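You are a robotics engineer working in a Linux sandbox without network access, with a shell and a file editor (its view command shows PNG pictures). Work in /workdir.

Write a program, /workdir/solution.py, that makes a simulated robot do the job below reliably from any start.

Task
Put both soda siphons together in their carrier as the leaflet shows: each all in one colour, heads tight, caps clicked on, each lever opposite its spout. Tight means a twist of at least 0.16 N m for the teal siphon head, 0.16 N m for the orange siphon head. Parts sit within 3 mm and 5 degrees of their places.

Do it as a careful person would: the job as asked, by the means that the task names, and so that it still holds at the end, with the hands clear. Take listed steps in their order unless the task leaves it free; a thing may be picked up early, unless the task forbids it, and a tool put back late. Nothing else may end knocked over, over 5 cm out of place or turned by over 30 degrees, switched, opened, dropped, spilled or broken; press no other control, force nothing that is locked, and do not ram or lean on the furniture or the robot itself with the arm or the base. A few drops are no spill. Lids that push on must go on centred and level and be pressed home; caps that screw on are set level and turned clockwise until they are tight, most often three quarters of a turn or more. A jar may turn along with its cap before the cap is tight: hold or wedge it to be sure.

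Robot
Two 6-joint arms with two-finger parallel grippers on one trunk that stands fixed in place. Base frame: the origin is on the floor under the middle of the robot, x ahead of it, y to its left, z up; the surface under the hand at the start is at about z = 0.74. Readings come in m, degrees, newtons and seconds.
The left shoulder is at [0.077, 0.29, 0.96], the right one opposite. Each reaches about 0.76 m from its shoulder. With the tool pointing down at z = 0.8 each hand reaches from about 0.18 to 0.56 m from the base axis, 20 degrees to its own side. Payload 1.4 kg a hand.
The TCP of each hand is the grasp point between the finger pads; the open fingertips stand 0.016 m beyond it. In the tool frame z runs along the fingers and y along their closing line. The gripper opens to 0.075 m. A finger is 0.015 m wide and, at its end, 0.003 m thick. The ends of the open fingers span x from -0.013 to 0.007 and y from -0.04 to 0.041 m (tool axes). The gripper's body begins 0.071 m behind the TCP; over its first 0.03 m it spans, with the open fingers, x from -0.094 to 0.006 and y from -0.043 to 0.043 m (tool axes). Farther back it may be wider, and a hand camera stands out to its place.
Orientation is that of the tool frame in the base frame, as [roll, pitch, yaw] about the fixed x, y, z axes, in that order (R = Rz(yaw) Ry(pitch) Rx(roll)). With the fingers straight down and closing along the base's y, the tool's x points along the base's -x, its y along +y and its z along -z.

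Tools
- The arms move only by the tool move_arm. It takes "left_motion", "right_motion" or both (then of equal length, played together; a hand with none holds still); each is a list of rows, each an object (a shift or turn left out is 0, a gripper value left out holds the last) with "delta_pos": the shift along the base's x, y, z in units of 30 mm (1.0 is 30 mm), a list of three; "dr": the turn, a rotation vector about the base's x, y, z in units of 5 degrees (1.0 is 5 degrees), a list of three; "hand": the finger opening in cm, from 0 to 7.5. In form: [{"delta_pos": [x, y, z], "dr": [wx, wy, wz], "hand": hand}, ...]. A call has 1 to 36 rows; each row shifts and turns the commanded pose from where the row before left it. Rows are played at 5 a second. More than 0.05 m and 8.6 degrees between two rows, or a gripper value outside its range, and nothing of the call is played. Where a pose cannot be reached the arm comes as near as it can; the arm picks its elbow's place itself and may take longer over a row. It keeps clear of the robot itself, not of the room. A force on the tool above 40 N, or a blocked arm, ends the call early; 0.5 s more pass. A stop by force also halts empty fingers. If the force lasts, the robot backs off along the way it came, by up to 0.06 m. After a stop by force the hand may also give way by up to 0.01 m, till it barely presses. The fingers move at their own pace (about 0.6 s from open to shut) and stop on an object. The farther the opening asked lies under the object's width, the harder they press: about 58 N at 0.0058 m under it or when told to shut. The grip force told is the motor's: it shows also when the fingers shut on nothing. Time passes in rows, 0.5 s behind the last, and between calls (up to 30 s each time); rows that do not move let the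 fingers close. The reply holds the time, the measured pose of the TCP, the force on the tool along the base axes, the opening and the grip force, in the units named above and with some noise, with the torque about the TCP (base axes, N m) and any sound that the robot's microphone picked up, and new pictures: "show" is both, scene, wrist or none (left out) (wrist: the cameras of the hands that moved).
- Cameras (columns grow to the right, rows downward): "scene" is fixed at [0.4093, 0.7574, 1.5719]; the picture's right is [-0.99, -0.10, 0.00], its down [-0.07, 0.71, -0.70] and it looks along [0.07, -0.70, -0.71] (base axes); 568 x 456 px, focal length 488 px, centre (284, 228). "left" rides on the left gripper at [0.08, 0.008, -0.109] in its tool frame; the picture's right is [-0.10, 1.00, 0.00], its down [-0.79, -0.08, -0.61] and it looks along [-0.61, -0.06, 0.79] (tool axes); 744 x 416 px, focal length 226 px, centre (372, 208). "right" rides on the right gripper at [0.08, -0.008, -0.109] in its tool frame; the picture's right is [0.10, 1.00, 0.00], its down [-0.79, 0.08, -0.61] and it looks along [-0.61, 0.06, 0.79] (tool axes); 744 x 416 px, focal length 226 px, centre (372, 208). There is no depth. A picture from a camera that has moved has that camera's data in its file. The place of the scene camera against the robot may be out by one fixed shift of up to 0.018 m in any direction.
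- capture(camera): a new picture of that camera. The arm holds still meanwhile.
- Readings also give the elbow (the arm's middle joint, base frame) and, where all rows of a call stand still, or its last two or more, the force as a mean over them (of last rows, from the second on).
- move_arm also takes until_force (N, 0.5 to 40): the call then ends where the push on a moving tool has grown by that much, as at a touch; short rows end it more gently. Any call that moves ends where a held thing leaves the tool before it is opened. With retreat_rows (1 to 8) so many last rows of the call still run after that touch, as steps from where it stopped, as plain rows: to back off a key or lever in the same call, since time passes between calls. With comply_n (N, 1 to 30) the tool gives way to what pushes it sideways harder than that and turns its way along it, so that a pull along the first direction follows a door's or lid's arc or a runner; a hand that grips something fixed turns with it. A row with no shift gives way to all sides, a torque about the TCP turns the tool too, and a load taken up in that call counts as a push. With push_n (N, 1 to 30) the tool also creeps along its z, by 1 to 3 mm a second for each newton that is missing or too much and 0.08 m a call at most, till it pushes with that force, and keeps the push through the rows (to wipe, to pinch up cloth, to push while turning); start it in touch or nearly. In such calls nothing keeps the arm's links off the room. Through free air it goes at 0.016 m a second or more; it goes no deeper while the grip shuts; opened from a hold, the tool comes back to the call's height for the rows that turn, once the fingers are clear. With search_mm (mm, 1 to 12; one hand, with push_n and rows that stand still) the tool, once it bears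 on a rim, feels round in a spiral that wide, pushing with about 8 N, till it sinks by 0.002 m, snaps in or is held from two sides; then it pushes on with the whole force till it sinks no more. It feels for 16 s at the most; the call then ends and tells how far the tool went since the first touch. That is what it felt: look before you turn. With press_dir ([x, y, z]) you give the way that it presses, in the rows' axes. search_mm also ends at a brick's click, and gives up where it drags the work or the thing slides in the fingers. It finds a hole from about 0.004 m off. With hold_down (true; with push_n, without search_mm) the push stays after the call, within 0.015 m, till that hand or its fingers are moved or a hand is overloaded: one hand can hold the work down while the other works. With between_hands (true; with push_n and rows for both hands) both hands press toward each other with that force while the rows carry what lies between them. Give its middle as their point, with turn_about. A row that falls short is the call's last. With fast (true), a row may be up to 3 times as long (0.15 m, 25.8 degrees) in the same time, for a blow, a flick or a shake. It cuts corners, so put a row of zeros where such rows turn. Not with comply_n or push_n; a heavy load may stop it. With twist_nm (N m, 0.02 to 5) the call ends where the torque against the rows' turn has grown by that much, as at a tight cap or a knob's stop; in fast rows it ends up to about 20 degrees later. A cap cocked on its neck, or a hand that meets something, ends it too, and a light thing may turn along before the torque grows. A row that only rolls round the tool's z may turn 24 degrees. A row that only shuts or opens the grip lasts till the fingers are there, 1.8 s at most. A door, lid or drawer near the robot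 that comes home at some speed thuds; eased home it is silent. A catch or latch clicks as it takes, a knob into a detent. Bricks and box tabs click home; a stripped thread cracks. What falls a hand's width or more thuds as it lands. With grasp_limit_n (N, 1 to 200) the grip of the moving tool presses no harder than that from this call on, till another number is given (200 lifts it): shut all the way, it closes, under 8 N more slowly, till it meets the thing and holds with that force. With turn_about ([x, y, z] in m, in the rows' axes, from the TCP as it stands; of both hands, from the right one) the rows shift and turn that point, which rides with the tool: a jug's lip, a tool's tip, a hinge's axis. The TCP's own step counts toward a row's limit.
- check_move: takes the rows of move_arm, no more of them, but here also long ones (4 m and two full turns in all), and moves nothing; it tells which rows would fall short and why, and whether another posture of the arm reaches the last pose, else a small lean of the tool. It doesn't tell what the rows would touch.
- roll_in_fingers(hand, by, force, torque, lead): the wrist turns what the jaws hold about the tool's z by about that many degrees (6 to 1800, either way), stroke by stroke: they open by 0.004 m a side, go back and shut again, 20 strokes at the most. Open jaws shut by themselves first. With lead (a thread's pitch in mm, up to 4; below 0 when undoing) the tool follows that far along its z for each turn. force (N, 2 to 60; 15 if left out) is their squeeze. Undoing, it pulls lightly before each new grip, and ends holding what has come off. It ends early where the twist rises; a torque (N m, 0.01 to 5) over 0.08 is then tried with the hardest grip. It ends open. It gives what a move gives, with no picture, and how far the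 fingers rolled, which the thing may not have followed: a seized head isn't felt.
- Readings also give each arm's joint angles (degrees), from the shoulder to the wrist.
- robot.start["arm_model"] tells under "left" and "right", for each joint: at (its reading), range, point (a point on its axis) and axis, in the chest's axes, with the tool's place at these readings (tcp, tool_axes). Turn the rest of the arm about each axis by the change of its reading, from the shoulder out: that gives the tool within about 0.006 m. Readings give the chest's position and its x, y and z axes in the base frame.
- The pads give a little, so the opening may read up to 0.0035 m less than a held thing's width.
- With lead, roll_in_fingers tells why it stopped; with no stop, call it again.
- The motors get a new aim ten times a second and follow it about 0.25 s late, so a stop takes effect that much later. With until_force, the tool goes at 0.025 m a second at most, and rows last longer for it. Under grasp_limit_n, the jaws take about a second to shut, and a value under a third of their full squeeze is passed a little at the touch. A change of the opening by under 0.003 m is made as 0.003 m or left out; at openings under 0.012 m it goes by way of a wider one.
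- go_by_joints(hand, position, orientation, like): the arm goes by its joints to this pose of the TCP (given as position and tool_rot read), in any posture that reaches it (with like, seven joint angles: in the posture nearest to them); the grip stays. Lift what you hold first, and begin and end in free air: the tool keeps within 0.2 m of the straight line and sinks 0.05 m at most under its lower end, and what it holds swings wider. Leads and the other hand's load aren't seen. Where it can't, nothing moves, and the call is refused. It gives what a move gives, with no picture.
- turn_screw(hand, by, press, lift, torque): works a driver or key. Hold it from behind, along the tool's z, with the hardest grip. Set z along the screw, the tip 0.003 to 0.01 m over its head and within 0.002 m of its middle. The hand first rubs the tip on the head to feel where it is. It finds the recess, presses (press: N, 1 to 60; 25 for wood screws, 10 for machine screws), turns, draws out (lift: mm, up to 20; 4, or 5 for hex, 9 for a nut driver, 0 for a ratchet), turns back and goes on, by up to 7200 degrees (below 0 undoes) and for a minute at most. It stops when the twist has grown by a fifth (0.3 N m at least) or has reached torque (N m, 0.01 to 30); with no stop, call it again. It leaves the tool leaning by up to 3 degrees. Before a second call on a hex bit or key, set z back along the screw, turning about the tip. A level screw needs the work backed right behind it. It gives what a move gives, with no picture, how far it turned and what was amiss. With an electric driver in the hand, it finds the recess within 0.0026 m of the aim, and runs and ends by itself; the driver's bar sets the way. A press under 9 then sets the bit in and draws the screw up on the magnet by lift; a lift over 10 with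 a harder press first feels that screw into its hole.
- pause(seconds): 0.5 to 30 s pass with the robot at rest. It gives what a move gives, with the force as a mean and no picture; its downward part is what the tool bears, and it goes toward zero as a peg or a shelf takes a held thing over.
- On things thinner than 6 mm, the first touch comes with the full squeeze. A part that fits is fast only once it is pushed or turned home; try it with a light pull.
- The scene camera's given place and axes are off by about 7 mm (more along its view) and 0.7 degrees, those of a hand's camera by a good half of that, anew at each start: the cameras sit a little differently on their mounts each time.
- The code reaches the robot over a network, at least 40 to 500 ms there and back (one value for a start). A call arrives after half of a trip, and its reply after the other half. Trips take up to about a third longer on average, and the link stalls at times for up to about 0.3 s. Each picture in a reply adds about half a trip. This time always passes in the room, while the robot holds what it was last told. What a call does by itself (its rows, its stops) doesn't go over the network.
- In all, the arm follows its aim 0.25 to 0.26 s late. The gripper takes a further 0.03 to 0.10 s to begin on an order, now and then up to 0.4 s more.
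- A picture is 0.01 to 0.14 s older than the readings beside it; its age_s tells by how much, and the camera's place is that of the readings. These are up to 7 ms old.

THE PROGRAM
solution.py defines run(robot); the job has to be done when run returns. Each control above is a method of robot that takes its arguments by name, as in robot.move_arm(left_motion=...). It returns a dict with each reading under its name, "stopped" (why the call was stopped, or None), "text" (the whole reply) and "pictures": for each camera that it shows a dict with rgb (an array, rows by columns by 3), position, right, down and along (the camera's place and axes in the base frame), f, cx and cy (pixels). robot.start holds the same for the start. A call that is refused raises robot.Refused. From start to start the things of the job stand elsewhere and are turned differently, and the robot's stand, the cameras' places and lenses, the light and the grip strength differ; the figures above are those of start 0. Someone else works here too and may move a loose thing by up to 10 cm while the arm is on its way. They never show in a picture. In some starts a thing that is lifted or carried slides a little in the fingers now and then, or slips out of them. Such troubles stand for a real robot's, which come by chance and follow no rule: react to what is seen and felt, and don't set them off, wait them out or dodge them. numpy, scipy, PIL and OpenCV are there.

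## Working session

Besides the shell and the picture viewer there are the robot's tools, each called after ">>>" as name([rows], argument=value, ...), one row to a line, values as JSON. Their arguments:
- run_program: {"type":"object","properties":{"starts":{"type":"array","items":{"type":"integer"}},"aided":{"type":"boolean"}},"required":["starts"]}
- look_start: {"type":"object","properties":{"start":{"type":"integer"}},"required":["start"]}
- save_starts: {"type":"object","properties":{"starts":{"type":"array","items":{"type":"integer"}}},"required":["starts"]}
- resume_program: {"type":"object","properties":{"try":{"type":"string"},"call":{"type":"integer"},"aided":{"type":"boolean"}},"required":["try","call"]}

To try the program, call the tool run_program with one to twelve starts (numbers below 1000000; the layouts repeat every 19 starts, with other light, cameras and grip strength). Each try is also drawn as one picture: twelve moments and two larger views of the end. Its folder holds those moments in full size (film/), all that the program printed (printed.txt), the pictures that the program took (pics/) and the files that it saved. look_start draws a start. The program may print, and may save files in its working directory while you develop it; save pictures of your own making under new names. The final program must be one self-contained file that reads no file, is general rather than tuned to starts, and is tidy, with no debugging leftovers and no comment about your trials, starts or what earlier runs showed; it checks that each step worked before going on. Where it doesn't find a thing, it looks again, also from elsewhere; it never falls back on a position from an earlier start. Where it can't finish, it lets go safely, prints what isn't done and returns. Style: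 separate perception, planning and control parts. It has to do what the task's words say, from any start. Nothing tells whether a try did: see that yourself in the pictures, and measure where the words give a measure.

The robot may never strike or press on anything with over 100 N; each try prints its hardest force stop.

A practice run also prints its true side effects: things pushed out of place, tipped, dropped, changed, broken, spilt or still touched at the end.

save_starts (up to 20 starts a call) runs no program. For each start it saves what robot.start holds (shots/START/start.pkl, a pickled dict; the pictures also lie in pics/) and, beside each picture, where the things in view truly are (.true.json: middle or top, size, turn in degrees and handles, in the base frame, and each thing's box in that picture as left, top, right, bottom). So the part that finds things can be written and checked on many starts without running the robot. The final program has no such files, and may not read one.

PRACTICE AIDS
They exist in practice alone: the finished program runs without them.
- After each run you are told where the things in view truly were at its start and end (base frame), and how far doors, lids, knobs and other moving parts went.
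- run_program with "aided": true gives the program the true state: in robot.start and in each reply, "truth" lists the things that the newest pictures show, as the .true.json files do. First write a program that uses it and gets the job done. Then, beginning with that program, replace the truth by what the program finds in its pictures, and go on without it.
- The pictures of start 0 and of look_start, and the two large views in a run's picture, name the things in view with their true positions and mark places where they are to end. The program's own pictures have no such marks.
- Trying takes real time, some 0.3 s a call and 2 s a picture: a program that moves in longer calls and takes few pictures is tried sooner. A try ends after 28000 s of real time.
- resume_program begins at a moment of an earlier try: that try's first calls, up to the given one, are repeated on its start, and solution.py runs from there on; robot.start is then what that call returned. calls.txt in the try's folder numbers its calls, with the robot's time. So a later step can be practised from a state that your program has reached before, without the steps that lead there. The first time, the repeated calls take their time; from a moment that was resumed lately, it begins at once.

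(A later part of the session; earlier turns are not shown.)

```bash
cd /workdir && cat src/find.py src/view.py src/parts.py
```

```text
# ======================================================================================
# Perception: finding things
# ======================================================================================

TABLE_X, TABLE_WIDTH = (0.17, 0.95), 1.33
HIGHLIGHT = cv2.getStructuringElement(cv2.MORPH_ELLIPSE, (27, 27))  # gaps in a glossy thing's colour, at the scale of matching


class Finder:
    """Looks for things on the table in some views, wherever nothing else is known to be."""

    def __init__(self, world, views):
        self.world, self.views = world, views
        for view in views:
            view.T = view.camera.T

    def uncovered(self, view, thing):
        """255 where the picture shows neither the robot nor another known thing."""
        cover = view.robot_cover.copy()
        for other in self.world.things:
            if other.rides_on(thing) and other.colour not in GREYS:
                cover[view.masks[other.colour] > 127] = 255
            elif other in self.world.known() and other not in (thing, self.world.leaflet):
                view.paint(cover, other.shape.solids, other.T)
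        return 255 - cv2.dilate(cover, np.ones((3, 3), np.uint8))

    @staticmethod
    def match(view, free, thing, T, slack):
        """Slides the silhouette up to `slack` pixels over its colour: the best score, the share in view, the slide."""
        pixels, depths = view.project(carry(T, thing.shape.skin[::7]))
        if not view.shows(pixels, depths).any() or depths.min() < 0.03:
            return 0.0, 0.0, np.zeros(2)
        extent = np.ptp(pixels, axis=0)
        scale = min(3.0, 44 / extent.max())
        corner, size = pixels.min(0) - 6 / scale, (extent * scale).astype(int) + 13
        inside = np.zeros(size[::-1], np.uint8)
        view.paint(inside, [s for s in thing.shape.solids if s.colour == thing.colour], T, corner, scale, 1)
        ring = cv2.dilate(inside, np.ones((7, 7), np.uint8)) - inside
        pad = int(slack * scale) + 1
        warp = np.column_stack([np.eye(2) * scale, (0.5 - corner) * scale - 0.5 + pad])
        mask, free = (cv2.warpAffine(image, warp, tuple(size + 2 * pad)) / np.float32(255) for image in (view.masks[thing.colour], free))
        if thing.colour not in GREYS:
            mask = (mask + cv2.morphologyEx(mask, cv2.MORPH_CLOSE, HIGHLIGHT) * 3) / 4
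        seen = cv2.matchTemplate(free, inside.astype(np.float32), cv2.TM_CCORR)
        scores = cv2.matchTemplate(mask * free, (2.0 * inside - 0.8 * ring).astype(np.float32), cv2.TM_CCORR) - seen
        best, area = np.unravel_index(scores.argmax(), scores.shape), max(1, inside.sum())
        weight = min(1.0, math.sqrt(area) / scale / 20)
        return weight * scores[best] / area, weight * seen[best] / area, (np.array(best[::-1]) - pad) / scale

    def possible(self, view, point):
        leaflet = self.world.leaflet
        back = inverse(leaflet.T)
        return (TABLE_X[0] < point[0] < TABLE_X[1] and -0.06 < point[1] - self.world.table_edge < TABLE_WIDTH
                and not (leaflet.found and leaflet.shape.hides(carry(back, [point]), carry(back, view.T[:3, 3]))[0]))

    def guesses(self, view, free, thing, near):
        """For each patch of the thing's colour and each way to rest, the poses that fit the patch best."""
        patches = cv2.morphologyEx((view.masks[thing.colour] & free > 127).astype(np.uint8), cv2.MORPH_CLOSE, np.ones((3, 3), np.uint8))
        _, _, stats, middles = cv2.connectedComponentsWithStats(patches)
        for (_, _, width, height, area), pixel in zip(stats[1:], middles[1:]):
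            for lean, spins in RESTS[thing.kind][:None if thing.upset else 1]:
                rest = resting(thing.shape, lean, spins[0] if spins else 0)
                spot = view.at_height(pixel, carry(rest, thing.shape.middle)[2])
                span = np.ptp(thing.shape.solids[0].skin, axis=0).mean() * view.f / view.project(spot)[1]
                if area < max(8, 0.1 * span ** 2) or not self.possible(view, spot) or near and norm(spot[:2] - near[0][:2]) > near[1]:
                    continue
                trials = []
                for yaw in range(0, 360, 15) if spins else range(0, 180, 6) if thing.kind in ('carrier', 'stand') else [0]:
                    T = shift(*spot[:2]) @ turn('z', yaw * DEG) @ rest
                    score, _, slide = self.match(view, free, thing, T, max(width, height, span) / 2)
                    trials.append((score, pose(view.at_height(pixel + slide, spot[2]) - spot) @ T))
                trials.sort(key=lambda trial: -trial[0])
                yield from (T for score, T in trials[:4] if score > 0.03)

    def agreement(self, frees, thing, T):
        """How well all the views bear out a pose, from -1 to 1."""
        results = [self.match(view, free, thing, T, 1.5 + 2 * MM * view.f / norm(T[:3, 3] - view.T[:3, 3]))
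                   for view, free in zip(self.views, frees)]
        return sum(result[0] for result in results) / (0.3 + sum(result[1] for result in results))

    def best_pose(self, thing, near=None):
        """The best supported pose on the table, its agreement and the view that gave it; `near` is a point and a radius."""
        frees = [self.uncovered(view, thing) for view in self.views]
        guesses = [(T, view) for view, free in zip(self.views, frees) for T in self.guesses(view, free, thing, near)]
        return max(((T, self.agreement(frees, thing, T), view) for T, view in guesses), key=lambda guess: guess[1], default=(None, -1, None))

    def spin_scores(self, thing, T, spins):
        """How well each of these turns about its own axis puts the spout or lever on edges in the pictures."""
        metal, body = Shape(thing.shape.solids[1:]), Shape(thing.shape.solids[:1])
        others = [(other.shape, other.T, 0) for other in self.world.known() if other is not thing]
        scores = np.zeros(len(spins))
        for view in self.views:
            outlines = [Outline(view, metal, T @ turn('z', spin), 50) for spin in spins]
            drop_hidden(view, outlines, [(body, T, 0), *others, *view.robot_bodies])
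            for k, outline in enumerate(outlines):
                outline.keep(outline.rim)
                if len(outline):
                    sharp = outline.contrast(view, np.arange(-4, 4.1, 0.5))[:, 5:-5].max(1)
                    grey = outline.material(view, np.array([-2.0]))[:, 0]
                    scores[k] += outline.spacing * (np.minimum(sharp / 12, 1) * (0.3 + 0.7 * grey) - 0.5).sum()
        return scores

    def with_spin(self, thing, T):
        """Completes a pose that was found by colour alone; of two ways round, a fixture keeps the nearer."""
        if thing.kind in ('carrier', 'stand'):
            return T @ turn('z', math.pi * (T[:3, 0] @ thing.T[:3, 0] < 0))
        if thing.kind in ROUND:
            return T
        spins = np.arange(0, 360, 8) * DEG
        if abs(T[2, 2]) < 0.5:
            lean = angle_between(T[:3, 2], UP) / DEG
            spins = np.array(min(RESTS[thing.kind], key=lambda rest: abs(rest[0] - lean))[1]) * DEG
            T = T @ turn('z', math.pi - heading(T[2, :2] * [1, -1]))
        return T @ turn('z', spins[self.spin_scores(thing, T, spins).argmax()])

    def leaflet_pose(self):
        """The pose at which the leaflet's rim has light paper inside and something darker outside."""
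        width, height, lean = LEAFLET
        t = np.linspace(0.03, 0.97, 10)[:, None]
        corners = np.array([(0, -width / 2, 0), (0, -width / 2, height), (0, width / 2, height), (0, width / 2, 0)]) * MM
        sides = list(zip(corners, np.roll(corners, -1, 0)))
        rim = np.vstack([a + t * (b - a) for a, b in sides])
        outward = np.repeat([unit(np.cross(b - a, (-1, 0, 0))) for a, b in sides], len(t), 0)
        best, spans = np.array([0.75, 0, 0]), np.array([0.2, 0.5, 40 * DEG])
        for step in (0.02, 0.008, 0.003):
            trials = best + np.array(list(itertools.product(*(np.arange(-s, s + 1e-6, d) for s, d in zip(spans, np.array([1, 1, 4]) * step)))))
            poses = shift(trials[:, 0], trials[:, 1], TABLE) @ turn('z', trials[:, 2]) @ turn('y', lean * DEG)
            scores = np.zeros(len(trials))
            for view in self.views:
                light = cv2.GaussianBlur(view.light, (0, 0), 1.5)
                (inner, depths), (outer, _) = (view.project(carry(poses, rim + sign * step * outward)) for sign in (-0.7, 0.7))
                clear = view.shows(inner, depths) & view.shows(outer, depths) & (sample(view.robot_cover, outer) == 0)
                inner, outer = sample(light, inner), sample(light, outer)
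                scores += (clear * (inner > 110) * (np.clip((inner - outer) / 35, -1, 1) - 0.3)).sum(1) - 0.3 * (clear * (inner <= 110)).sum(1)
            best, spans = trials[scores.argmax()], np.array([2, 2, 8]) * step
        return shift(best[0], best[1], TABLE) @ turn('z', best[2])

    def table_edge(self):
        """The y at which the light table gives way to the dark wall, or None if that isn't in view."""
        ys, xs = np.arange(-0.95, -0.4, 0.004), np.arange(0.26, 0.85, 0.02)
        scores = np.zeros(len(ys))
        for view in self.views:
            strips = np.stack(np.broadcast_arrays(xs, np.append(ys + 0.015, ys - 0.015)[:, None], TABLE), -1)
            pixels, depths = view.project(strips)
            clear = np.logical_and(*np.split(view.shows(pixels, depths) & (sample(view.robot_cover, pixels) == 0), 2))
            inner, outer = np.split(sample(view.rgb, pixels).mean(-1), 2)
            scores += (clear * np.clip((inner - outer) / (inner + 1), -0.4, 0.4)).sum(1) / (0.2 + abs(view.T[1, 3] + 0.6))
        return ys[scores.argmax()] if scores.max() > 3 else None
# ======================================================================================
# Perception: pictures
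# ======================================================================================

GREYS = ('white', 'steel')
# The hues and the saturations of the coloured materials: lowest, highest, and how softly each range ends.
TINTS = {'teal': ((160, 198, 8), (0.3, 9, 0.15)), 'red': ((-10, 12, 4), (0.33, 9, 0.15)),
         'orange': ((12, 28, 4), (0.55, 9, 0.12)), 'brown': ((15, 28, 4), (0.28, 0.6, 0.1)),
         'wood': ((27, 62, 4), (0.2, 0.68, 0.1)), 'brass': ((29, 55, 4), (0.35, 9, 0.15))}


def band(x, low, high, soft):
    return np.clip(np.minimum(x - low, high - x) / soft + 0.5, 0, 1)


def sample(image, pixels):
    pixels = pixels.astype(np.float32)
    return cv2.remap(image, pixels[..., 0], pixels[..., 1], cv2.INTER_LINEAR, borderMode=cv2.BORDER_REPLICATE).astype(np.float32)


def grey_balance(picture):
    """The colour cast of a camera."""
    rgb = cv2.GaussianBlur(np.asarray(picture['rgb'], np.float32), (0, 0), 0.7)
    top, low = rgb.max(2), rgb.min(2)
    greys = np.vstack([rgb[(top - low < 0.3 * top) & (top > 100) & (top < 245)], np.ones(3)])
    return np.median(greys / greys.mean(1, keepdims=True), 0).astype(np.float32)


def camera_pose(picture):
    axes = np.column_stack([picture[name] for name in ('right', 'down', 'along')])
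    return pose(picture['position'], Rotation.from_matrix(axes).as_matrix())


class View:
    """One picture, with masks from 0 to 255 for how much its pixels look like each material, and its camera's pose T."""

    def __init__(self, name, picture, camera, balance):
        self.name, self.camera, self.T, self.robot_cover = name, camera, camera.T, None
        self.f, self.centre = picture['f'], np.array([picture['cx'], picture['cy']]) - 0.5
        self.rgb = np.asarray(picture['rgb'], np.uint8)
        self.size = np.array(self.rgb.shape[1::-1])
        smooth = cv2.GaussianBlur(self.rgb.astype(np.float32), (0, 0), 0.7) / balance
        hue, sat, val = cv2.split(cv2.cvtColor(smooth, cv2.COLOR_RGB2HSV))
        hue = (hue + 60) % 360 - 60
        warm_hue = hue - np.clip(val - 140, 0, 130) * 0.07  # warm colours turn yellow where they are bright
        masks = {colour: band(hue if colour in ('teal', 'red') else warm_hue, *hues) * band(sat, *sats) * band(sat * val, 12, 999, 8)
                 for colour, (hues, sats) in TINTS.items()}
        masks['steel'] = band(sat, -1, 0.25, 0.1) * band(val, 0, 999, 30)
        masks['white'] = masks['steel'] * band(val, 70, 999, 30)
        masks['black'] = band(val, -99, 100, 30) * band(sat * val, -99, 16, 8)
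        self.masks = {colour: (255 * mask).astype(np.uint8) for colour, mask in masks.items()}
        self.light = np.minimum(val * (sat < 0.3), 255).astype(np.uint8)

    def project(self, points):
        """Pixels and depths of points."""
        P = (points - self.T[:3, 3]) @ self.T[:3, :3]
        return self.centre + self.f * P[..., :2] / np.maximum(P[..., 2:], 1e-3), P[..., 2]

    def shows(self, pixels, depths, margin=3):
        return (depths > 0.02) & (pixels > margin).all(-1) & (pixels < self.size - 1 - margin).all(-1)

    def at_height(self, pixel, z):
        """The point at height z that lies behind a pixel."""
        ray = self.T[:3, :3] @ np.append((pixel - self.centre) / self.f, 1)
        return self.T[:3, 3] + ray * (z - self.T[2, 3]) / min(ray[2], -1e-3)

    def paint(self, image, solids, T, corner=(0, 0), scale=1, value=255):
        """Draws the silhouettes of solids into an image that starts at the pixel `corner`."""
        for piece in (piece for solid in solids for piece in solid.pieces):
            pixels, depths = self.project(carry(T, piece))
            if (depths > 0.02).sum() > 2:
                pixels = ((pixels[depths > 0.02] + 0.5 - corner) * scale - 0.5).clip(-9999, 9999)
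                cv2.fillConvexPoly(image, cv2.convexHull((pixels * 16).astype(np.int32)), value, cv2.LINE_8, 4)


class Outline:
    """Points on those edges of a shape that face a view, with their normals in the picture."""

    def __init__(self, view, shape, T, count=200):
        a, b, n1, n2 = shape.edges
        sight = unit(carry(inverse(T), view.T[:3, 3]) - (a + b) / 2)
        facing1, facing2 = (n1 * sight).sum(1), (n2 * sight).sum(1)
        rim = (facing1 > 0) != (facing2 > 0)
        edges = np.nonzero(rim | (np.minimum(facing1, facing2) > 0.15) & ((n1 * n2).sum(1) < 0.5))[0]
        (first, z1), (last, z2) = view.project(carry(T, a[edges])), view.project(carry(T, b[edges]))
        lengths = norm(last - first, axis=1) * (view.shows(first, z1, -9) & view.shows(last, z2, -9))
        ends = np.cumsum(lengths)
        self.spacing = max(1.5, lengths.sum() / count)
        stations = np.arange(self.spacing / 2, lengths.sum(), self.spacing)
        k = np.searchsorted(ends, stations)
        t, edges = ((stations - ends[k]) / lengths[k] + 1)[:, None], edges[k]
        self.local = a[edges] * (1 - t) + b[edges] * t
        self.lifted = carry(T, self.local + 0.8 * MM * unit(n1[edges] + n2[edges]))
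        self.pixels, depths = view.project(carry(T, self.local))
        self.normals = unit((last - first)[k][:, ::-1] * [1, -1])
        self.normals *= np.where(((view.project(self.lifted)[0] - self.pixels) * self.normals).sum(1) < 0, -1, 1)[:, None]
        self.rim, self.colours = rim[edges], shape.colours[edges]
        self.deep = 0.7 * np.minimum(norm(self.local[:, :2], axis=1), 0.025) * view.f / np.maximum(depths, 0.02)
        self.keep(view.shows(self.pixels, depths))

    def __len__(self):
        return len(self.local)

    def keep(self, chosen):
        for name in ('local', 'lifted', 'pixels', 'normals', 'rim', 'colours', 'deep'):
            setattr(self, name, getattr(self, name)[chosen])

    def slopes(self, view, T):
        """How far the points have moved along their normals, and how they move on with a twist of the shape."""
        points = carry(T, self.local)
        pixels, depths = view.project(points)
        gain = np.column_stack([self.normals * view.f, ((view.centre - pixels) * self.normals).sum(1)])
        gain = gain / np.maximum(depths, 0.02)[:, None] @ view.T[:3, :3].T
        return ((pixels - self.pixels) * self.normals).sum(1), np.hstack([gain, np.cross(points, gain)])

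    def across(self, offsets):
        return self.pixels[:, None] + self.normals[:, None] * offsets[..., None]

    def material(self, view, offsets):
        """How much the picture looks like the shape's own material at offsets along the normals."""
        pixels = self.across(offsets)
        found = np.zeros(pixels.shape[:2], np.float32)
        for colour in set(self.colours):
            found[self.colours == colour] = sample(view.masks[colour], pixels[self.colours == colour]) / 255
        return found

    def within(self, view, offsets):
        """The same just inside these offsets or, as rims mirror other colours, well inside them."""
        near = np.maximum(self.material(view, offsets - 1.5), self.material(view, offsets - 2.5))
        return np.maximum(near, 0.6 * self.material(view, offsets - self.deep[:, None]))

    def contrast(self, view, offsets):
        """How sharply the colour changes across the outline, at evenly spaced offsets."""
        tangents = self.normals[:, None, ::-1] * [1, -1]
        strips = sum(sample(view.rgb, self.across(offsets) + tangents * t) for t in (-1, 0, 1)) / 3
        change = 2 * ndimage.gaussian_filter1d(strips, 1.3, axis=1, order=1, mode='nearest')
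        grey = change.mean(2, keepdims=True)
        return np.sqrt(((change - grey) ** 2).sum(2) + 0.5 * grey[..., 0] ** 2)

    def seek_colour(self, view, reach):
        """Offsets to where the material ends, within each point's reach in pixels, and how clear they are."""
        offsets = np.arange(-int(reach.max()) - 5, int(reach.max()) + 6.0)
        drop = ndimage.correlate1d(self.material(view, offsets), np.array([1, 1, 1, 0, -1, -1, -1]) / 3, mode='nearest')
        drop *= np.minimum(ndimage.maximum_filter1d(self.contrast(view, offsets), 5) / 12, 1)
        best = (drop * nearness(offsets, reach)).argmax(1)
        clear = drop[np.arange(len(self)), best] * self.rim * ~np.isin(self.colours, GREYS)
        return offsets[best], np.where(clear > 0.4, clear, 0)

    def seek_edge(self, view, reach):
        """Offsets, to a fraction of a pixel, to the sharpest change of colour within reach, and how clear they are."""
        offsets = np.arange(-int(reach.max()) - 4, int(reach.max()) + 4.1, 0.5)
        size, within, without = self.contrast(view, offsets), self.within(view, offsets), self.material(view, offsets + 2)
        peak = (size >= np.roll(size, 1, 1)) & (size > np.roll(size, -1, 1))
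        worth = np.sqrt(size) * peak * (0.15 + within) * (1 - 0.4 * without) * nearness(offsets, reach)
        i, best = np.arange(len(self)), worth.argmax(1).clip(1, len(offsets) - 2)
        left, middle, right = size[i, best - 1], size[i, best], size[i, best + 1]
        found = offsets[best] + 0.25 * (right - left) / np.maximum(2 * middle - left - right, 1e-6)
        clear = np.clip((middle - 2.5) / 8, 0, 1) * (worth[i, best] > 0) * (within[i, best] > 0.3)
        return np.where(clear > 0, found, 0), clear


def nearness(offsets, reach):
    t = offsets / reach[:, None]
    return np.exp(-0.85 * t * t) * (abs(t) <= 1)


def drop_hidden(view, outlines, bodies):
    """Takes those points out of the outlines that one of the (shape, pose, margin) bodies hides."""
    points = np.vstack([np.zeros((0, 3))] + [outline.lifted for outline in outlines])
    seen = np.ones(len(points), bool)
    for shape, T, margin in bodies:
        back = inverse(T)
        seen[seen] = ~shape.hides(carry(back, points[seen]), carry(back, view.T[:3, 3]), margin)
    for outline, own in zip(outlines, np.split(seen, np.cumsum([len(outline) for outline in outlines]))):
        outline.keep(own)
# ======================================================================================
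# Models: the parts and the robot
# ======================================================================================

POCKET_Y, POCKET_FLOOR, STAND_HOLE, STAND_FLOOR = 0.062, 0.012, 0.032, 0.008
PROFILES = {
    'bottle': [(0, 0), (35.2, 0), (37.9, 3), (37.9, 78), (37, 87), (34, 95), (28.5, 102), (20.7, 108), (15.8, 114), (15.8, 138),
               (14.7, 139), (14.7, 153.6), (14, 155), (9.2, 155), (9.2, 10), (0, 10)],
    'seal': [(4.5, 0), (7.5, 0), (8.7, 2), (8.7, 7), (13.5, 7), (13.5, 15), (5.8, 15), (4.5, 13.5)],
    'tube': [(0, 0), (4, 0), (4, 130), (9, 130), (9, 142), (0, 142)],
    'head': [(15.4, 0), (20.6, 0), (20.6, 30.9), (17.7, 35.5), (16.6, 37.8), (16.6, 46.3), (12.6, 46.3), (12.6, 55.8), (6.5, 55.8),
             (6.5, 37), (15.4, 37)],
    'pin': [(0, 0), (5.2, 0), (5.8, 1.1), (5.8, 21.4), (7.8, 21.4), (7.8, 30.9), (7.4, 32), (0, 32)],
    'cap': [(13, 0), (16.8, 0), (16.8, 22.2), (11.9, 27.1), (0, 27.1), (0, 23), (13, 23)],
}
SPOUT = [(17, 0, 32.8), (30.7, 0, 32.8), (44.5, 0, 25.6), (47.3, 0, 15.7)]
LEVER = [(-13, 20.1), (-30.7, 21.1), (-45.5, 12.5)]
LEAFLET = (420, 297, 27)
# How a part can rest on the table, the usual way first: its lean from upright, and the turns about its own axis that go with it.
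RESTS = {'carrier': [(0, None)], 'stand': [(0, None)], 'bottle': [(0, None), (90, [0])], 'seal': [(0, None), (180, None), (90, [0])],
         'tube': [(87.8, [0])], 'head': [(90, [75, -75]), (107, [69, -69]), (0, None)], 'pin': [(0, None), (180, None), (85, [0])],
         'cap': [(0, None), (180, None), (90, [105, -105])]}
ROUND = ('bottle', 'seal', 'tube', 'pin')


def part_shape(kind, colour):
    """A part stands on z = 0; a head's spout points along x, and a cap's lever the other way."""
    if kind == 'carrier':
        pockets = [Lathe(colour, [(0, 12), (39.4, 12), (39.4, 45), (0, 45)], shift(y=y)) for y in (POCKET_Y, -POCKET_Y)]
        return Shape([box(colour, (-55, 55), (-122, 122), (0, 45))], pockets)
    if kind == 'stand':
        return Shape([box(colour, (-55, 55), (-35, 35), (0, 8)), box(colour, (-55, 55), (-20, 20), (8, 58))])
    if kind == 'leaflet':
        w, h, lean = LEAFLET
        return Shape([box(colour, (0, 4), (-w / 2, w / 2), (0, h), turn('y', lean * DEG))])
    solids = [Lathe(colour, PROFILES[kind])]
    if kind == 'head':
        solids += [rod('steel', a, b, 3.1) for a, b in zip(SPOUT, SPOUT[1:])]
    if kind == 'cap':
        solids += [Hull('steel', [(x, y, z + t) for x, z in ends for y in (-5, 5) for t in (0, 3)]) for ends in zip(LEVER, LEVER[1:])]
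    return Shape(solids)


def resting(shape, lean, spin=0.0):
    """The pose of a shape that rests on the table, with the middle of its axis over the origin."""
    T = turn('y', lean * DEG) @ turn('z', spin * DEG) @ shift(z=-shape.middle[2])
    return shift(z=TABLE - carry(T, shape.solids[0].skin)[:, 2].min()) @ T


# Cuts through a finger: z, the far edge's x, and the thickness at the near and the far edge.
FINGER = [(16, -4.4, 2.2, 2.2), (12, -9.7, 3, 3), (-11, -27, 7.05, 4), (-27, -40, 13.7, 7), (-40, -57, 19, 12), (-51, -82, 23.5, 18)]
FINGER_NEAR = 6.2


def finger_shape(sign):
    cuts = [[(x, sign * y, z) for x, thick in ((FINGER_NEAR, near), (far_x, far)) for y in (0, thick)] for z, far_x, near, far in FINGER]
    return Shape([Hull('black', a + b) for a, b in zip(cuts, cuts[1:])] + [box('black', (-88, 6), (0, sign * 23.5), (-68, -51))])


FINGERS = {sign: finger_shape(sign) for sign in (1, -1)}
PALM = Shape([box('black', (-94, 6), (-46, 46), (-101, -62)), rod('black', (-44, 0, -200), (-44, 0, -101), 32)])
CAMERA_BODY = Shape([box('black', (-12, 12), (-15, 15), (-31, 0), shift(0.08, 0, -0.109) @ turn('y', -37.7 * DEG)),
                     rod('black', (-20, 0, -135), (88, 0, -125), 9)])
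WALL = Shape([box('paint', (-400, 1200), (-200, -20), (600, 1600))])
# The arm's links as rods: the joint that carries one, its ends and its radius.
RODS = [(1, (0, 0, 20), (0, 0, 300), 48), (2, (-25, 0, 58), (245, 0, 60), 40), (3, (0, 0, -100), (0, 0, 30), 40),
        (3, (0, 0, -74), (85, 0, -74), 34)]
LINKS = [(joint, Shape([rod('black', a, b, radius)])) for joint, a, b, radius in RODS]
```

```bash
cd /workdir && cat src/geometry.py src/shapes.py src/debug.py
```

```text
"""Puts two soda siphons together in their carrier, step by step as the leaflet shows.

Models      rigid poses, the arms' kinematics, and the shapes of the parts and the hands
Perception  one joint estimate of the things' poses and the arms' errors, fitted to every picture
Planning    grasps, places to take hold anew, viewpoints and free paths
Control     moves that allow for soft, sticking joints
The job     the leaflet's steps, each checked before the next

Lengths are in metres (outlines of shapes in millimetres) and angles in radians.
"""
import functools
import itertools
import math

import cv2
import numpy as np
from scipy import ndimage
from scipy.linalg import block_diag
from scipy.sparse.csgraph import dijkstra
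from scipy.spatial import ConvexHull
from scipy.spatial.transform import Rotation

MM, DEG = 0.001, math.pi / 180
UP = np.array([0.0, 0.0, 1.0])
TABLE = 0.74
norm = np.linalg.norm


# ======================================================================================
# Models: poses
# ======================================================================================

def unit(v):
    return np.asarray(v, float) / (norm(v, axis=-1, keepdims=True) + 1e-12)


def wrap(angle):
    return (angle + math.pi) % (2 * math.pi) - math.pi


def pose(p=(0, 0, 0), R=np.eye(3)):
    """A 4 x 4 pose, or an array of them."""
    T = np.zeros(np.broadcast_shapes(np.shape(p)[:-1], np.shape(R)[:-2]) + (4, 4))
    T[..., :3, :3], T[..., :3, 3], T[..., 3, 3] = R, p, 1
    return T


def shift(x=0.0, y=0.0, z=0.0):
    return pose(np.stack(np.broadcast_arrays(x, y, z), -1))


def turn(axis, angle):
    """The pose that turns about the 'x', 'y' or 'z' axis."""
    i, j = {'x': (1, 2), 'y': (2, 0), 'z': (0, 1)}[axis]
    T = np.tile(np.eye(4), np.shape(angle) + (1, 1))
    T[..., i, i] = T[..., j, j] = np.cos(angle)
    T[..., j, i], T[..., i, j] = np.sin(angle), -np.sin(angle)
    return T


def inverse(T):
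    R = np.swapaxes(T[..., :3, :3], -1, -2)
    return pose(-(R @ T[..., :3, 3:])[..., 0], R)


def carry(T, points):
    """One point or a list of points, moved by one pose or by each of an array of poses."""
    points = np.asarray(points, float)
    return points @ np.swapaxes(T[..., :3, :3], -1, -2) + (T[..., None, :3, 3] if points.ndim > 1 else T[..., :3, 3])


def displacement(twist):
    return pose(twist[:3], Rotation.from_rotvec(twist[3:]).as_matrix())


def rotation_vector(T):
    return Rotation.from_matrix(T[..., :3, :3]).as_rotvec()


def adjoint(T):
    """Takes a twist (shift, turn) from the frame T to the frame that T is given in."""
    A = np.zeros((6, 6))
    A[:3, :3] = A[3:, 3:] = T[:3, :3]
    A[:3, 3:] = np.cross(T[:3, 3], T[:3, :3].T).T
    return A


def about(point, T):
    """The motion T, made about a point instead of the origin."""
    return pose(point) @ T @ pose(-np.asarray(point))


def along(a, b):
    """A pose at a whose z axis points to b."""
    z = unit(np.subtract(b, a))
    x = unit(np.cross([0, 1, 0] if abs(z[1]) < 0.9 else [1, 0, 0], z))
    return pose(a, np.column_stack([x, np.cross(z, x), z]))


def between(A, B, fractions):
    """Poses on the straight way from A to B."""
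    t = np.asarray(fractions, float)[:, None]
    R = Rotation.from_rotvec(t * rotation_vector(B @ inverse(A))).as_matrix() @ A[:3, :3]
    return pose(A[:3, 3] * (1 - t) + B[:3, 3] * t, R)


def mismatch(A, B):
    """The shift and the turn that take the pose A to B."""
    return np.concatenate([B[..., :3, 3] - A[..., :3, 3], rotation_vector(B @ inverse(A))], -1)


def heading(v):
    return math.atan2(v[1], v[0])


def angle_between(a, b):
    return math.acos(np.clip(unit(a) @ unit(b), -1, 1))


# ======================================================================================
# Models: kinematics of one arm, in the frame of its foot
# ======================================================================================

FEET = {'left': (0.06, 0.3, 0.96), 'right': (0.06, -0.3, 0.96)}
SHOULDER, UPPER_ARM, FOREARM, WRIST = 0.02, 0.264, (0.245, 0.06), 0.074
WRIST_TO_TOOL = turn('y', math.pi) @ shift(0.044, 0, 0.1663)
JOINT_LOW = np.array([-140, -88, 28, -88, -88, -118]) * DEG
JOINT_HIGH = np.array([140, 118, 175, 88, 88, 118]) * DEG


def tool_pose(point, bearing, tilt, roll=0.0):
    """The fingers lean by `tilt` from straight down toward `bearing` and are rolled about themselves."""
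    return pose(point) @ turn('z', bearing) @ turn('y', math.pi - np.asarray(tilt)) @ turn('z', roll)


def joint_frames(q):
    """The frames of the six joints and, last, of the tool."""
    q = np.moveaxis(q, -1, 0)
    steps = [turn('z', q[0]), shift(x=SHOULDER) @ turn('y', q[1]), shift(z=UPPER_ARM) @ turn('y', q[2] - math.pi / 2),
             shift(FOREARM[0], 0, FOREARM[1]) @ turn('y', q[3] - math.pi / 2), shift(z=-WRIST) @ turn('x', q[4]),
             turn('z', q[5]), WRIST_TO_TOOL]
    return np.stack(list(itertools.accumulate(steps, np.matmul)), -3)


def forward(q):
    return joint_frames(q)[..., 6, :, :]


def joint_axes(frames):
    return frames[range(6), :3, [2, 1, 1, 1, 0, 2]]


def joint_twists(frames, point):
    """How a point on the tool shifts and turns for each joint's turn, as columns."""
    axes = joint_axes(frames)
    return np.hstack([np.cross(axes, point - frames[:6, :3, 3]), axes]).T


def joints_for(T):
    """The joint angles that put the tool at T, or NaN where it is out of reach."""
    W = T @ inverse(WRIST_TO_TOOL)
    x, y, z = np.moveaxis(W[..., :3, 3], -1, 0)
    yaw = np.arctan2(y, x)
    c, s = np.cos(yaw)[..., None], np.sin(yaw)[..., None]
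    ahead, aside = c * W[..., 0, :3] + s * W[..., 1, :3], c * W[..., 1, :3] - s * W[..., 0, :3]
    pitch = np.arctan2(ahead[..., 2], W[..., 2, 2])
    r, h = np.hypot(x, y) - SHOULDER + WRIST * np.sin(pitch), z + WRIST * np.cos(pitch)
    fore = math.hypot(*FOREARM)
    cosine = (r * r + h * h - UPPER_ARM ** 2 - fore ** 2) / (2 * UPPER_ARM * fore)
    bend = np.arccos(np.where(abs(cosine) <= 1, cosine, np.nan))
    shoulder = np.arctan2(r, h) - np.arctan2(fore * np.sin(bend), UPPER_ARM + fore * cosine)
    elbow = bend + math.pi / 2 - math.atan2(*FOREARM)
    return np.stack([yaw, shoulder, elbow, wrap(pitch + math.pi - shoulder - elbow),
                     -np.arcsin(aside[..., 2].clip(-1, 1)), np.arctan2(aside[..., 0], aside[..., 1])], -1)


def weight_torques(q):
    """About what the arm's own weight puts on each joint, in N m."""
    frames = joint_frames(q)
    at = frames[:, :3, 3]
    middles = np.array([at[0], (at[1] + at[2]) / 2, (at[2] + at[3]) / 2, (at[3] + at[4]) / 2, at[4],
                        carry(frames[6], (-0.039, 0, -0.086))])
    weights = np.outer([0, 1.3, 1.0, 0.45, 0.35, 0.6], -9.81 * UP)
    return np.array([axis @ np.cross(middles[j:] - at[j], weights[j:]).sum(0) for j, axis in enumerate(joint_axes(frames))])
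# ======================================================================================
# Models: shapes
# ======================================================================================
# A solid has edges (both ends, and the normals of the two faces that meet there), points
# on its skin, convex pieces that make up its silhouette, and a signed distance.

class Lathe:
    """A solid of revolution; the profile runs anticlockwise through (radius, height) in mm."""
    CELL = 0.4 * MM

    def __init__(self, colour, profile, place=np.eye(4), sides=48):
        self.colour, self.back = colour, inverse(place)
        starts = np.array(profile, float) * MM
        ends = np.roll(starts, -1, 0)
        normals = unit((ends - starts)[:, ::-1] * [1, -1])
        step = 2 * math.pi / sides
        round_ = np.arange(sides) * step

        def spin(v, angles):
            return np.column_stack([v[0] * np.cos(angles), v[0] * np.sin(angles), np.full(len(angles), v[1])])

        edges, skin, self.pieces = [], [], []
        for a, b, normal, before in zip(starts, ends, normals, np.roll(normals, 1, 0)):
            if max(a[0], b[0]) == 0:
                continue
            cuts = np.linspace(a, b, 2 + int(norm(b - a) / 0.012))
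            edges += [[spin(s, round_), spin(e, round_), spin(normal, round_ - step / 2), spin(normal, round_ + step / 2)]
                      for s, e in zip(cuts, cuts[1:])]
            if a[0] > 0:
                edges.append([spin(a, round_), spin(a, round_ + step), spin(before, round_ + step / 2), spin(normal, round_ + step / 2)])
            skin += [spin(s, np.linspace(0, 2 * math.pi, max(2, int(s[0] * 1300)))[1:])
                     for s in np.linspace(a, b, 2 + int(norm(b - a) / 0.006))[:-1]]
            if b[1] > a[1]:
                self.pieces.append(carry(place, np.vstack([spin(a, round_[::2]), spin(b, round_[::2])])))
        edges = np.concatenate(edges, 1)
        self.edges = np.concatenate([carry(place, edges[:2]), edges[2:] @ place[:3, :3].T])
        self.skin = carry(place, np.vstack(skin))
        self.low = starts[:, 1].min() - 0.03
        self.table = self.tabulate(starts, ends)

    def tabulate(self, starts, ends):
        r, z = np.meshgrid(np.arange(1e-7, starts[:, 0].max() + 0.03, self.CELL),
                           np.arange(self.low + 1e-7, starts[:, 1].max() + 0.03, self.CELL), indexing='ij')
        grid = np.stack([r, z], -1)
        gap, inside = np.full(r.shape, 9.0), np.zeros(r.shape, bool)
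        for a, b in zip(starts, ends):
            if max(a[0], b[0]) > 0:
                t = np.clip((grid - a) @ (b - a) / ((b - a) @ (b - a)), 0, 1)
                gap = np.minimum(gap, norm(grid - a - t[..., None] * (b - a), axis=-1))
                if a[1] != b[1]:
                    inside ^= ((a[1] > z) != (b[1] > z)) & (r < a[0] + (z - a[1]) * (b[0] - a[0]) / (b[1] - a[1]))
        return np.where(inside, -gap, gap)

    def distance(self, points):
        X = carry(self.back, points)
        i, j = np.hypot(X[..., 0], X[..., 1]) / self.CELL, (X[..., 2] - self.low) / self.CELL
        row, column = np.minimum(i, self.table.shape[0] - 1), np.clip(j, 0, self.table.shape[1] - 1)
        return self.table[(row + 0.5).astype(int), (column + 0.5).astype(int)] + 0.8 * self.CELL * np.hypot(i - row, j - column)


class Hull:
    """A convex solid, given by its corners in mm."""

    def __init__(self, colour, corners, place=np.eye(4)):
        corners = carry(place, np.array(corners, float) * MM)
        hull = ConvexHull(corners)
        self.colour, self.pieces = colour, [corners]
        self.planes = np.unique(hull.equations.round(6), axis=0)
        edges, skin = [], []
        for i, (face, neighbours) in enumerate(zip(hull.simplices, hull.neighbors)):
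            n = 1 + min(int(norm(corners[face] - corners[np.roll(face, 1)], axis=1).max() / 0.005), 110)
            skin += [corners[face].T @ [u, v, n - u - v] / n for u in range(n + 1) for v in range(n + 1 - u)]
            for k, j in enumerate(neighbours):
                n1, n2 = hull.equations[[i, j], :3]
                if j > i and n1 @ n2 < 0.99999:
                    a, b = corners[np.delete(face, k)]
                    cuts = np.linspace(a, b, 2 + int(norm(b - a) / 0.012))
                    edges += [[s, e, n1, n2] for s, e in zip(cuts, cuts[1:])]
        self.edges = np.array(edges).transpose(1, 0, 2)
        self.skin = np.vstack([corners, thin_out(np.array(skin), 0.004)])

    def distance(self, points):
        return (points @ self.planes[:, :3].T + self.planes[:, 3]).max(-1)


def thin_out(points, cell):
    return points[np.unique((points / cell).round(), axis=0, return_index=True)[1]]


def box(colour, xs, ys, zs, place=np.eye(4)):
    return Hull(colour, list(itertools.product(xs, ys, zs)), place)


def rod(colour, a, b, radius):
    length = norm(np.subtract(b, a))
    return Lathe(colour, [(0, 0), (radius, 0), (radius, length), (0, length)], along(np.multiply(a, MM), np.multiply(b, MM)), 16)


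class Shape:
    """Solids, less hollows that are open at the top."""

    def __init__(self, solids, hollows=()):
        self.solids, self.hollows = solids, hollows
        edges = []
        for solid in solids:
            middles = solid.edges[:2].mean(0)
            buried = [other.distance(middles) < 0.2 * MM for other in solids if other is not solid]
            edges.append(solid.edges[:, ~np.any(buried, 0)] if buried else solid.edges)
        for hollow in hollows:
            rim = hollow.edges[:, (hollow.edges[2, :, 2] > 0.99) ^ (hollow.edges[3, :, 2] > 0.99)]
            rim[2:, :, :2] *= -1
            edges.append(rim)
        self.edges = np.concatenate(edges, 1)
        self.colours = np.array([solid.colour for solid, own in zip([*solids, *hollows], edges) for _ in own[0]])
        skin = np.vstack([solid.skin for solid in solids])
        self.skin = skin[self.distance(skin) > -MM]
        self.middle = (self.skin.min(0) + self.skin.max(0)) / 2
        self.radius = norm(self.skin - self.middle, axis=1).max() + MM

    def distance(self, points):
        gap = np.min([solid.distance(points) for solid in self.solids], 0)
        for hollow in self.hollows:
            gap = np.maximum(gap, -hollow.distance(np.minimum(points, [9, 9, hollow.skin[:, 2].max() - 0.01])))
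        return gap

    def hides(self, points, eye, margin=0.0):
        """Which of the points the shape hides from the eye, all in its own frame."""
        length, rays = norm(eye - points, axis=1), unit(eye - points)
        nearest = ((self.middle - points) * rays).sum(1)
        chord = np.sqrt(np.maximum((self.radius + margin) ** 2 - norm(self.middle - points, axis=1) ** 2 + nearest ** 2, 0))
        t, end = np.maximum(nearest - chord, 0), np.minimum(nearest + chord, length)
        hidden = np.zeros(len(points), bool)
        todo = np.nonzero(t < end)[0]
        while len(todo):
            gap = self.distance(points[todo] + rays[todo] * t[todo, None]) - np.minimum(margin, 0.2 * t[todo])
            hidden[todo[gap < 0]] = True
            t[todo] += np.maximum(gap, 2 * MM)
            todo = todo[(gap >= 0) & (t[todo] < end[todo])]
        return hidden
# ---- development only
import pickle, time, traceback, sys, os, json
np.set_printoptions(precision=2, suppress=True, linewidth=200)
DEV = json.load(open('/workdir/dev.json'))
class Log:
    f = open('log.txt', 'w', buffering=1); data = open('log.pkl', 'wb'); calls = 0; clock = 0; depth = 0; worker = None; looks = 0
def note(*a): print(f'{Log.calls:4d} {Log.clock:6.1f} ' + '  ' * Log.depth + ' '.join(str(x) for x in a), file=Log.f)
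def record(*a): pickle.dump((Log.calls, *a), Log.data); Log.data.flush()
def mmdeg(v): return np.array2string(np.asarray(v) / six(MM, DEG), precision=1, floatmode='fixed')
def snapshot(k):
    w = k.world; frames = [w.cameras['scene'], *w.things, *w.hands.values()]
    return dict(x=w.belief.x.copy(), P=w.belief.P.copy(), balances=w.balances, edge=w.table_edge,
                things=[dict(local=t.local, parent=None if t.parent is None else frames.index(t.parent), found=t.found, missed=t.missed, upset=t.upset, play=t.play) for t in w.things],
                steps=[(st.tries, {n: v for n, v in st.action.args[0].__dict__.items() if not isinstance(v, (Thing, Joint))}, w.things.index(getattr(st.action.args[0], 'part', w.carrier))) for st in getattr(k, 'all_steps', [])],
                cams={n: c.local for n, c in w.cameras.items()},
                hands={s: dict(reading=h.reading, causes=h.causes, gap=h.gap, last_way=h.last_way) for s, h in w.hands.items()},
                arms={h.side: {n: np.copy(v) if isinstance(v, np.ndarray) else v for n, v in a.__dict__.items() if n not in ('robot', 'world', 'hand')} for h, a in k.arms.items()})
def restore(k, s):
    w = k.world; frames = [w.cameras['scene'], *w.things, *w.hands.values()]
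    w.belief.x, w.belief.P, w.balances = s['x'].copy(), s['P'].copy(), s['balances']
    w.table_edge = s.get('edge', -0.7)
    for t, d in zip(w.things, s['things']):
        t.__dict__.update(d); t.parent = None if d['parent'] is None else frames[d['parent']]
    for n, c in w.cameras.items(): c.local = s['cams'][n]
    for st, (tries, d, i) in zip(k.steps() if s.get('steps') else [], s.get('steps', [])):
        st.tries = tries; st.action.args[0].__dict__.update(d)
        if hasattr(st.action.args[0], 'part'): st.action.args[0].part = w.things[i]
    for n, h in w.hands.items():
        h.__dict__.update(s['hands'][n]); k.arms[h].__dict__.update(s['arms'][n])
def records(run):
    f = open(f'/workdir/runs/{run}/log.pkl', 'rb')
    while True:
        try: yield pickle.load(f)
        except Exception: return
class Spy:
    def __init__(s, robot): s.robot, s.start, s.Refused, s.truth = robot, robot.start, robot.Refused, None
    def __getattr__(s, name):
        def call(**k):
            out = getattr(s.robot, name)(**k)
            Log.calls += 1; Log.clock = out.get('clock', Log.clock); s.truth = out.get('truth', s.truth)
            extra = [l for l in out['text'].split('\n') if l and not l.startswith(('left_', 'right_', 'chest', 'clock', 'left joints', 'right joints', 'stops so far'))]
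            extra = [l for l in extra if not l.startswith('truth')]
            if extra and name != 'capture': note('  TEXT', extra)
            record('call', name, k, {n: v for n, v in out.items() if n != 'pictures'})
            return out
        return call
def traced(cls, name, say=lambda *a, **k: '', after=None):
    f = getattr(cls, name)
    def g(*a, **k):
        s = say(*a, **k)
        if s is not None: note(name, s)
        Log.depth += s is not None
        try: r = f(*a, **k)
        except Setback as e:
            if not hasattr(e, 'told'): e.told = 1; note('SETBACK', e)
            raise
        finally: Log.depth -= s is not None
        if after: after(r, *a, **k)
        return r
    setattr(cls, name, g)
def legsay(k, part, leg): return f'{part.name} {leg.hand.side} lean {math.degrees(math.acos(-leg.grasp[2, 2])):.0f} at {leg.place[:3, 3]} q {np.round(leg.hand.readings_for(leg.tool) / DEG)}'
_view_of = World.view_of
def view_of(w, name, picture):
    v = _view_of(w, name, picture); v.picture = picture; return v
World.view_of = view_of
_track = World.track
def track(w, view):
    before = snapshot(Log.worker); c0 = view.camera.T; T0 = {t: inverse(c0) @ t.T for t in w.known()}
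    r = _track(w, view)
    record('look', view.name, before, w.belief.x.copy(), {**view.picture, 'rgb': cv2.imencode('.png', view.picture['rgb'])[1]})
    c1 = view.camera.T
    jump = lambda t: norm(carry(T0[t], t.shape.middle) - carry(inverse(c1), t.middle)) / MM
    note('look', view.name, 'cam', '%.1fmm %.2fdeg' % (norm(c1[:3, 3] - c0[:3, 3]) / MM, norm(rotation_vector(c1 @ inverse(c0))) / DEG),
         ' '.join(f'{t.colour[0]}{t.kind}:{s.length:.0f}/{10 * min(s.coloured, .94):.0f}{10 * min(s.edged, .94):.0f}' + (f'^{jump(t):.1f}' if jump(t) > 1 else '') for t, s in r.items() if s.length > 25),
         *[f'MISSED:{t.name}' for t in w.known() if t.missed])
    return r
World.track = track
_run, _pulse = Arm.run, Arm.pulse
def run_(a, path, *x, **k):
    q0 = a.hand.reading; leads = a.leads.copy(); _run(a, path, *x, **k)
    record('run', a.hand.side, q0, path, a.hand.reading, leads, a.burden)
    note('run', a.hand.side, len(path), 'rows miss', np.round((a.hand.reading - path[-1]) / DEG, 1), mmdeg(mismatch(forward(path[-1]), forward(a.hand.reading))))
def pulse_(a, turns):
    q0 = a.hand.reading; kicks = a.kicks.copy(); _pulse(a, turns)
    record('pulse', a.hand.side, q0, turns, a.hand.reading, kicks, a.leads.copy(), a.burden)
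    if DEV.get('pulses'): note('pulse', turns / DEG, '->', (a.hand.reading - q0) / DEG)
Arm.run, Arm.pulse = run_, pulse_
_trim = Arm.trim
def trim_(a, tool, tolerance, point=None, axes=np.eye(3), **k):
    n = Log.calls; held = np.zeros(3) if point is None else carry(inverse(a.hand.T), point)
    e = lambda: mmdeg(a.error(tool, carry(a.hand.T, held), tolerance, axes)[0] * tolerance)
    e0 = e(); r = _trim(a, tool, tolerance, point, axes, **k); note('trim', Log.calls - n, 'calls', e0, '->', e(), r); return r
Arm.trim = trim_
traced(Arm, 'fingers', lambda *a, **k: None, lambda r, a, *x, **k: note('fingers', x, f'{a.hand.gap / MM:.1f}'))
traced(Handler, 'take', legsay); traced(Handler, 'set_down', legsay); traced(Handler, 'recover'); traced(Handler, 'put_aside')
traced(Scout, 'search', lambda k, t: t.name); traced(Scout, 'park', lambda k, h: h.side); traced(Scout, 'survey', after=lambda r, k: compare(k))
traced(Scout, 'watch', lambda k, h, *a, **kw: h.side, lambda r, k, h, p, **kw: note('watching', r, 'from', (h.camera.T[:3, 3] - p.mean(0)) / MM))
traced(Finder, 'best_pose', lambda *a: None, lambda r, f, t, *a: note('find', t.name, f'{r[1]:.2f}', None if r[0] is None else r[0][:3, 3]))
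traced(Fitter, 'look_at_joint', lambda *a: None, lambda r, k, h, j, *a: note('OFFSET', mmdeg(j.offset()), '+-', mmdeg(j.part.doubt(j.base, j.part.T[:3, 3]))))
traced(Fitter, 'line_up', lambda k, h, j, *a: f'{h.side} q {np.round(h.reading / DEG)}')
traced(Fitter, 'enter', lambda *a: '', lambda r, k, h, j, *a: note('entered', mmdeg(j.offset())))
traced(Fitter, 'push_home', lambda *a: '', lambda r, k, h, j, *a: note('home', mmdeg(j.offset())))
traced(Fitter, 'confirm', lambda *a: '', lambda r, k, j, *a: note('confirmed', mmdeg(j.offset()), [(t['centre'], t['tilt'], t['yaw'], t['foot_top_z'][0]) for t in k.robot.truth or [] if t['name'].endswith(j.part.kind) and norm(np.array(t['centre'][:2]) - j.part.T[:2, 3]) < 0.045]))
traced(Assembler, 'stroke', lambda *a: None, lambda r, k, t, s, angle, push: note('STROKE', f'{angle / DEG:.0f} push {push} Mz {r:.2f} turned {t.turned / DEG:.0f} height {t.height() / MM:.1f} spin {heading(t.head.T[:2, 0]) / DEG:.0f}', yaws(k, t.head.colour)))
traced(Assembler, 'sweep_for', lambda *a: None, lambda s, *a: note('sweep', s.hand.side, s.first / DEG, s.last / DEG))
_check_spin = Fitter.check_spin
def check_spin(k, t, n):
    T = t.T; _check_spin(k, t, n); d = heading((inverse(T) @ t.T)[:2, 0]) / DEG
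    if abs(d) > 1: note('RESPUN', t.name, round(d))
Fitter.check_spin = check_spin
def yaws(k, colour): return [(t['name'].split()[-1], t['yaw'], t['foot_top_z'][0]) for t in k.robot.truth or [] if t['name'] in (colour + ' siphon head', colour + ' siphon bottle')]
def compare(k): note('FOUND', f'edge {k.world.table_edge:.3f} vs {k.world.carrier.T[1, 3] - 0.64:.3f}', *[f'{t.colour[0]}{t.kind}' + (np.array2string(t.middle[:2], precision=3) if t.found else '??') for t in k.world.things])
_steps = Assembler.steps
def steps_(k):
    if not hasattr(k, 'all_steps'): k.all_steps = _steps(k)
    return k.all_steps
Assembler.steps = steps_
_attempt = Assembler.attempt
def attempt_(k, action, recovering):
    f = getattr(action, 'func', action); a = getattr(action, 'args', ()); what = a and (getattr(a[0], 'part', None) or a[0].head)
    name = f.__name__ + (' ' + what.name if what else '')
    if f.__name__ == 'g': name = 'survey'
    if name == 'survey' and DEV.get('resume'): return True
    record('step', name, snapshot(k)); note('STEP', name)
    if DEV.get('stop') and DEV['stop'].replace('_', ' ') in name: raise SystemExit
    Log.depth = 1; r = _attempt(k, action, recovering); Log.depth = 0; Log.last = name
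    Log.setbacks = getattr(Log, 'setbacks', 0) + (not r)
    if Log.setbacks >= int(DEV.get('setbacks', 99)): raise SystemExit
    return r
Assembler.attempt = attempt_
_init = Scout.__init__
def init_(k, robot):
    Log.worker = k; _init(k, robot)
Scout.__init__ = init_
def resumed(robot):
    """The assembler as it was at that call of that run."""
    name, call = DEV['resume'].split(':'); call = int(call); start = snap = None
    for r in records(name):
        if r[1] == 'start': start = r[2]
        if r[0] <= call and r[1] in ('look', 'step', 'mark'): snap = r[3] if r[1] == 'look' else r[-1]; at = r[0]
    now, robot.start = robot.start, start; record('start', start)
    k = Assembler(robot); restore(k, snap); Log.calls, Log.clock = call, now['clock']; robot.truth = now.get('truth')
    note('RESUMED', name, call, 'snapshot of', at, [np.round((h.joints_in(now) - h.reading) / DEG, 1) for h in k.arms])
    return k
def mark(k, label=''): note('MARK', label); record('mark', label, snapshot(k))
def truth(k, *names):
    for t in k.robot.truth or []:
        if any(n in t['name'] for n in names): note('TRUTH', t['name'], t['centre'], 'yaw', t['yaw'], 'tilt', t['tilt'], t['foot_top_z'], {n: v for n, v in t.items() if n not in ('name', 'centre', 'yaw', 'tilt', 'foot_top_z', 'size')})
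_main = run
def run(robot):
    t0 = time.time(); robot = Spy(robot); note('BEGIN', time.strftime('%X'))
    try:
        if DEV.get('resume'): k = resumed(robot)
        else: record('start', robot.start); k = None
        if DEV.get('script'): exec(open('/workdir/' + DEV['script']).read(), globals()); script(k or Assembler(robot))
        elif k: k.work()
        else: _main(robot)
    except SystemExit: pass
    except Exception:
        s = traceback.format_exc(); note(s); print(s[-200:])
    note('END', time.strftime('%X'))
    print(f'{getattr(Log, "last", 0)}: {Log.calls} calls, {Log.clock:.0f} s, real {time.time() - t0:.0f} s, cpu {time.process_time():.0f} s, {__import__("resource").getrusage(0).ru_maxrss // 1024} MB')
```

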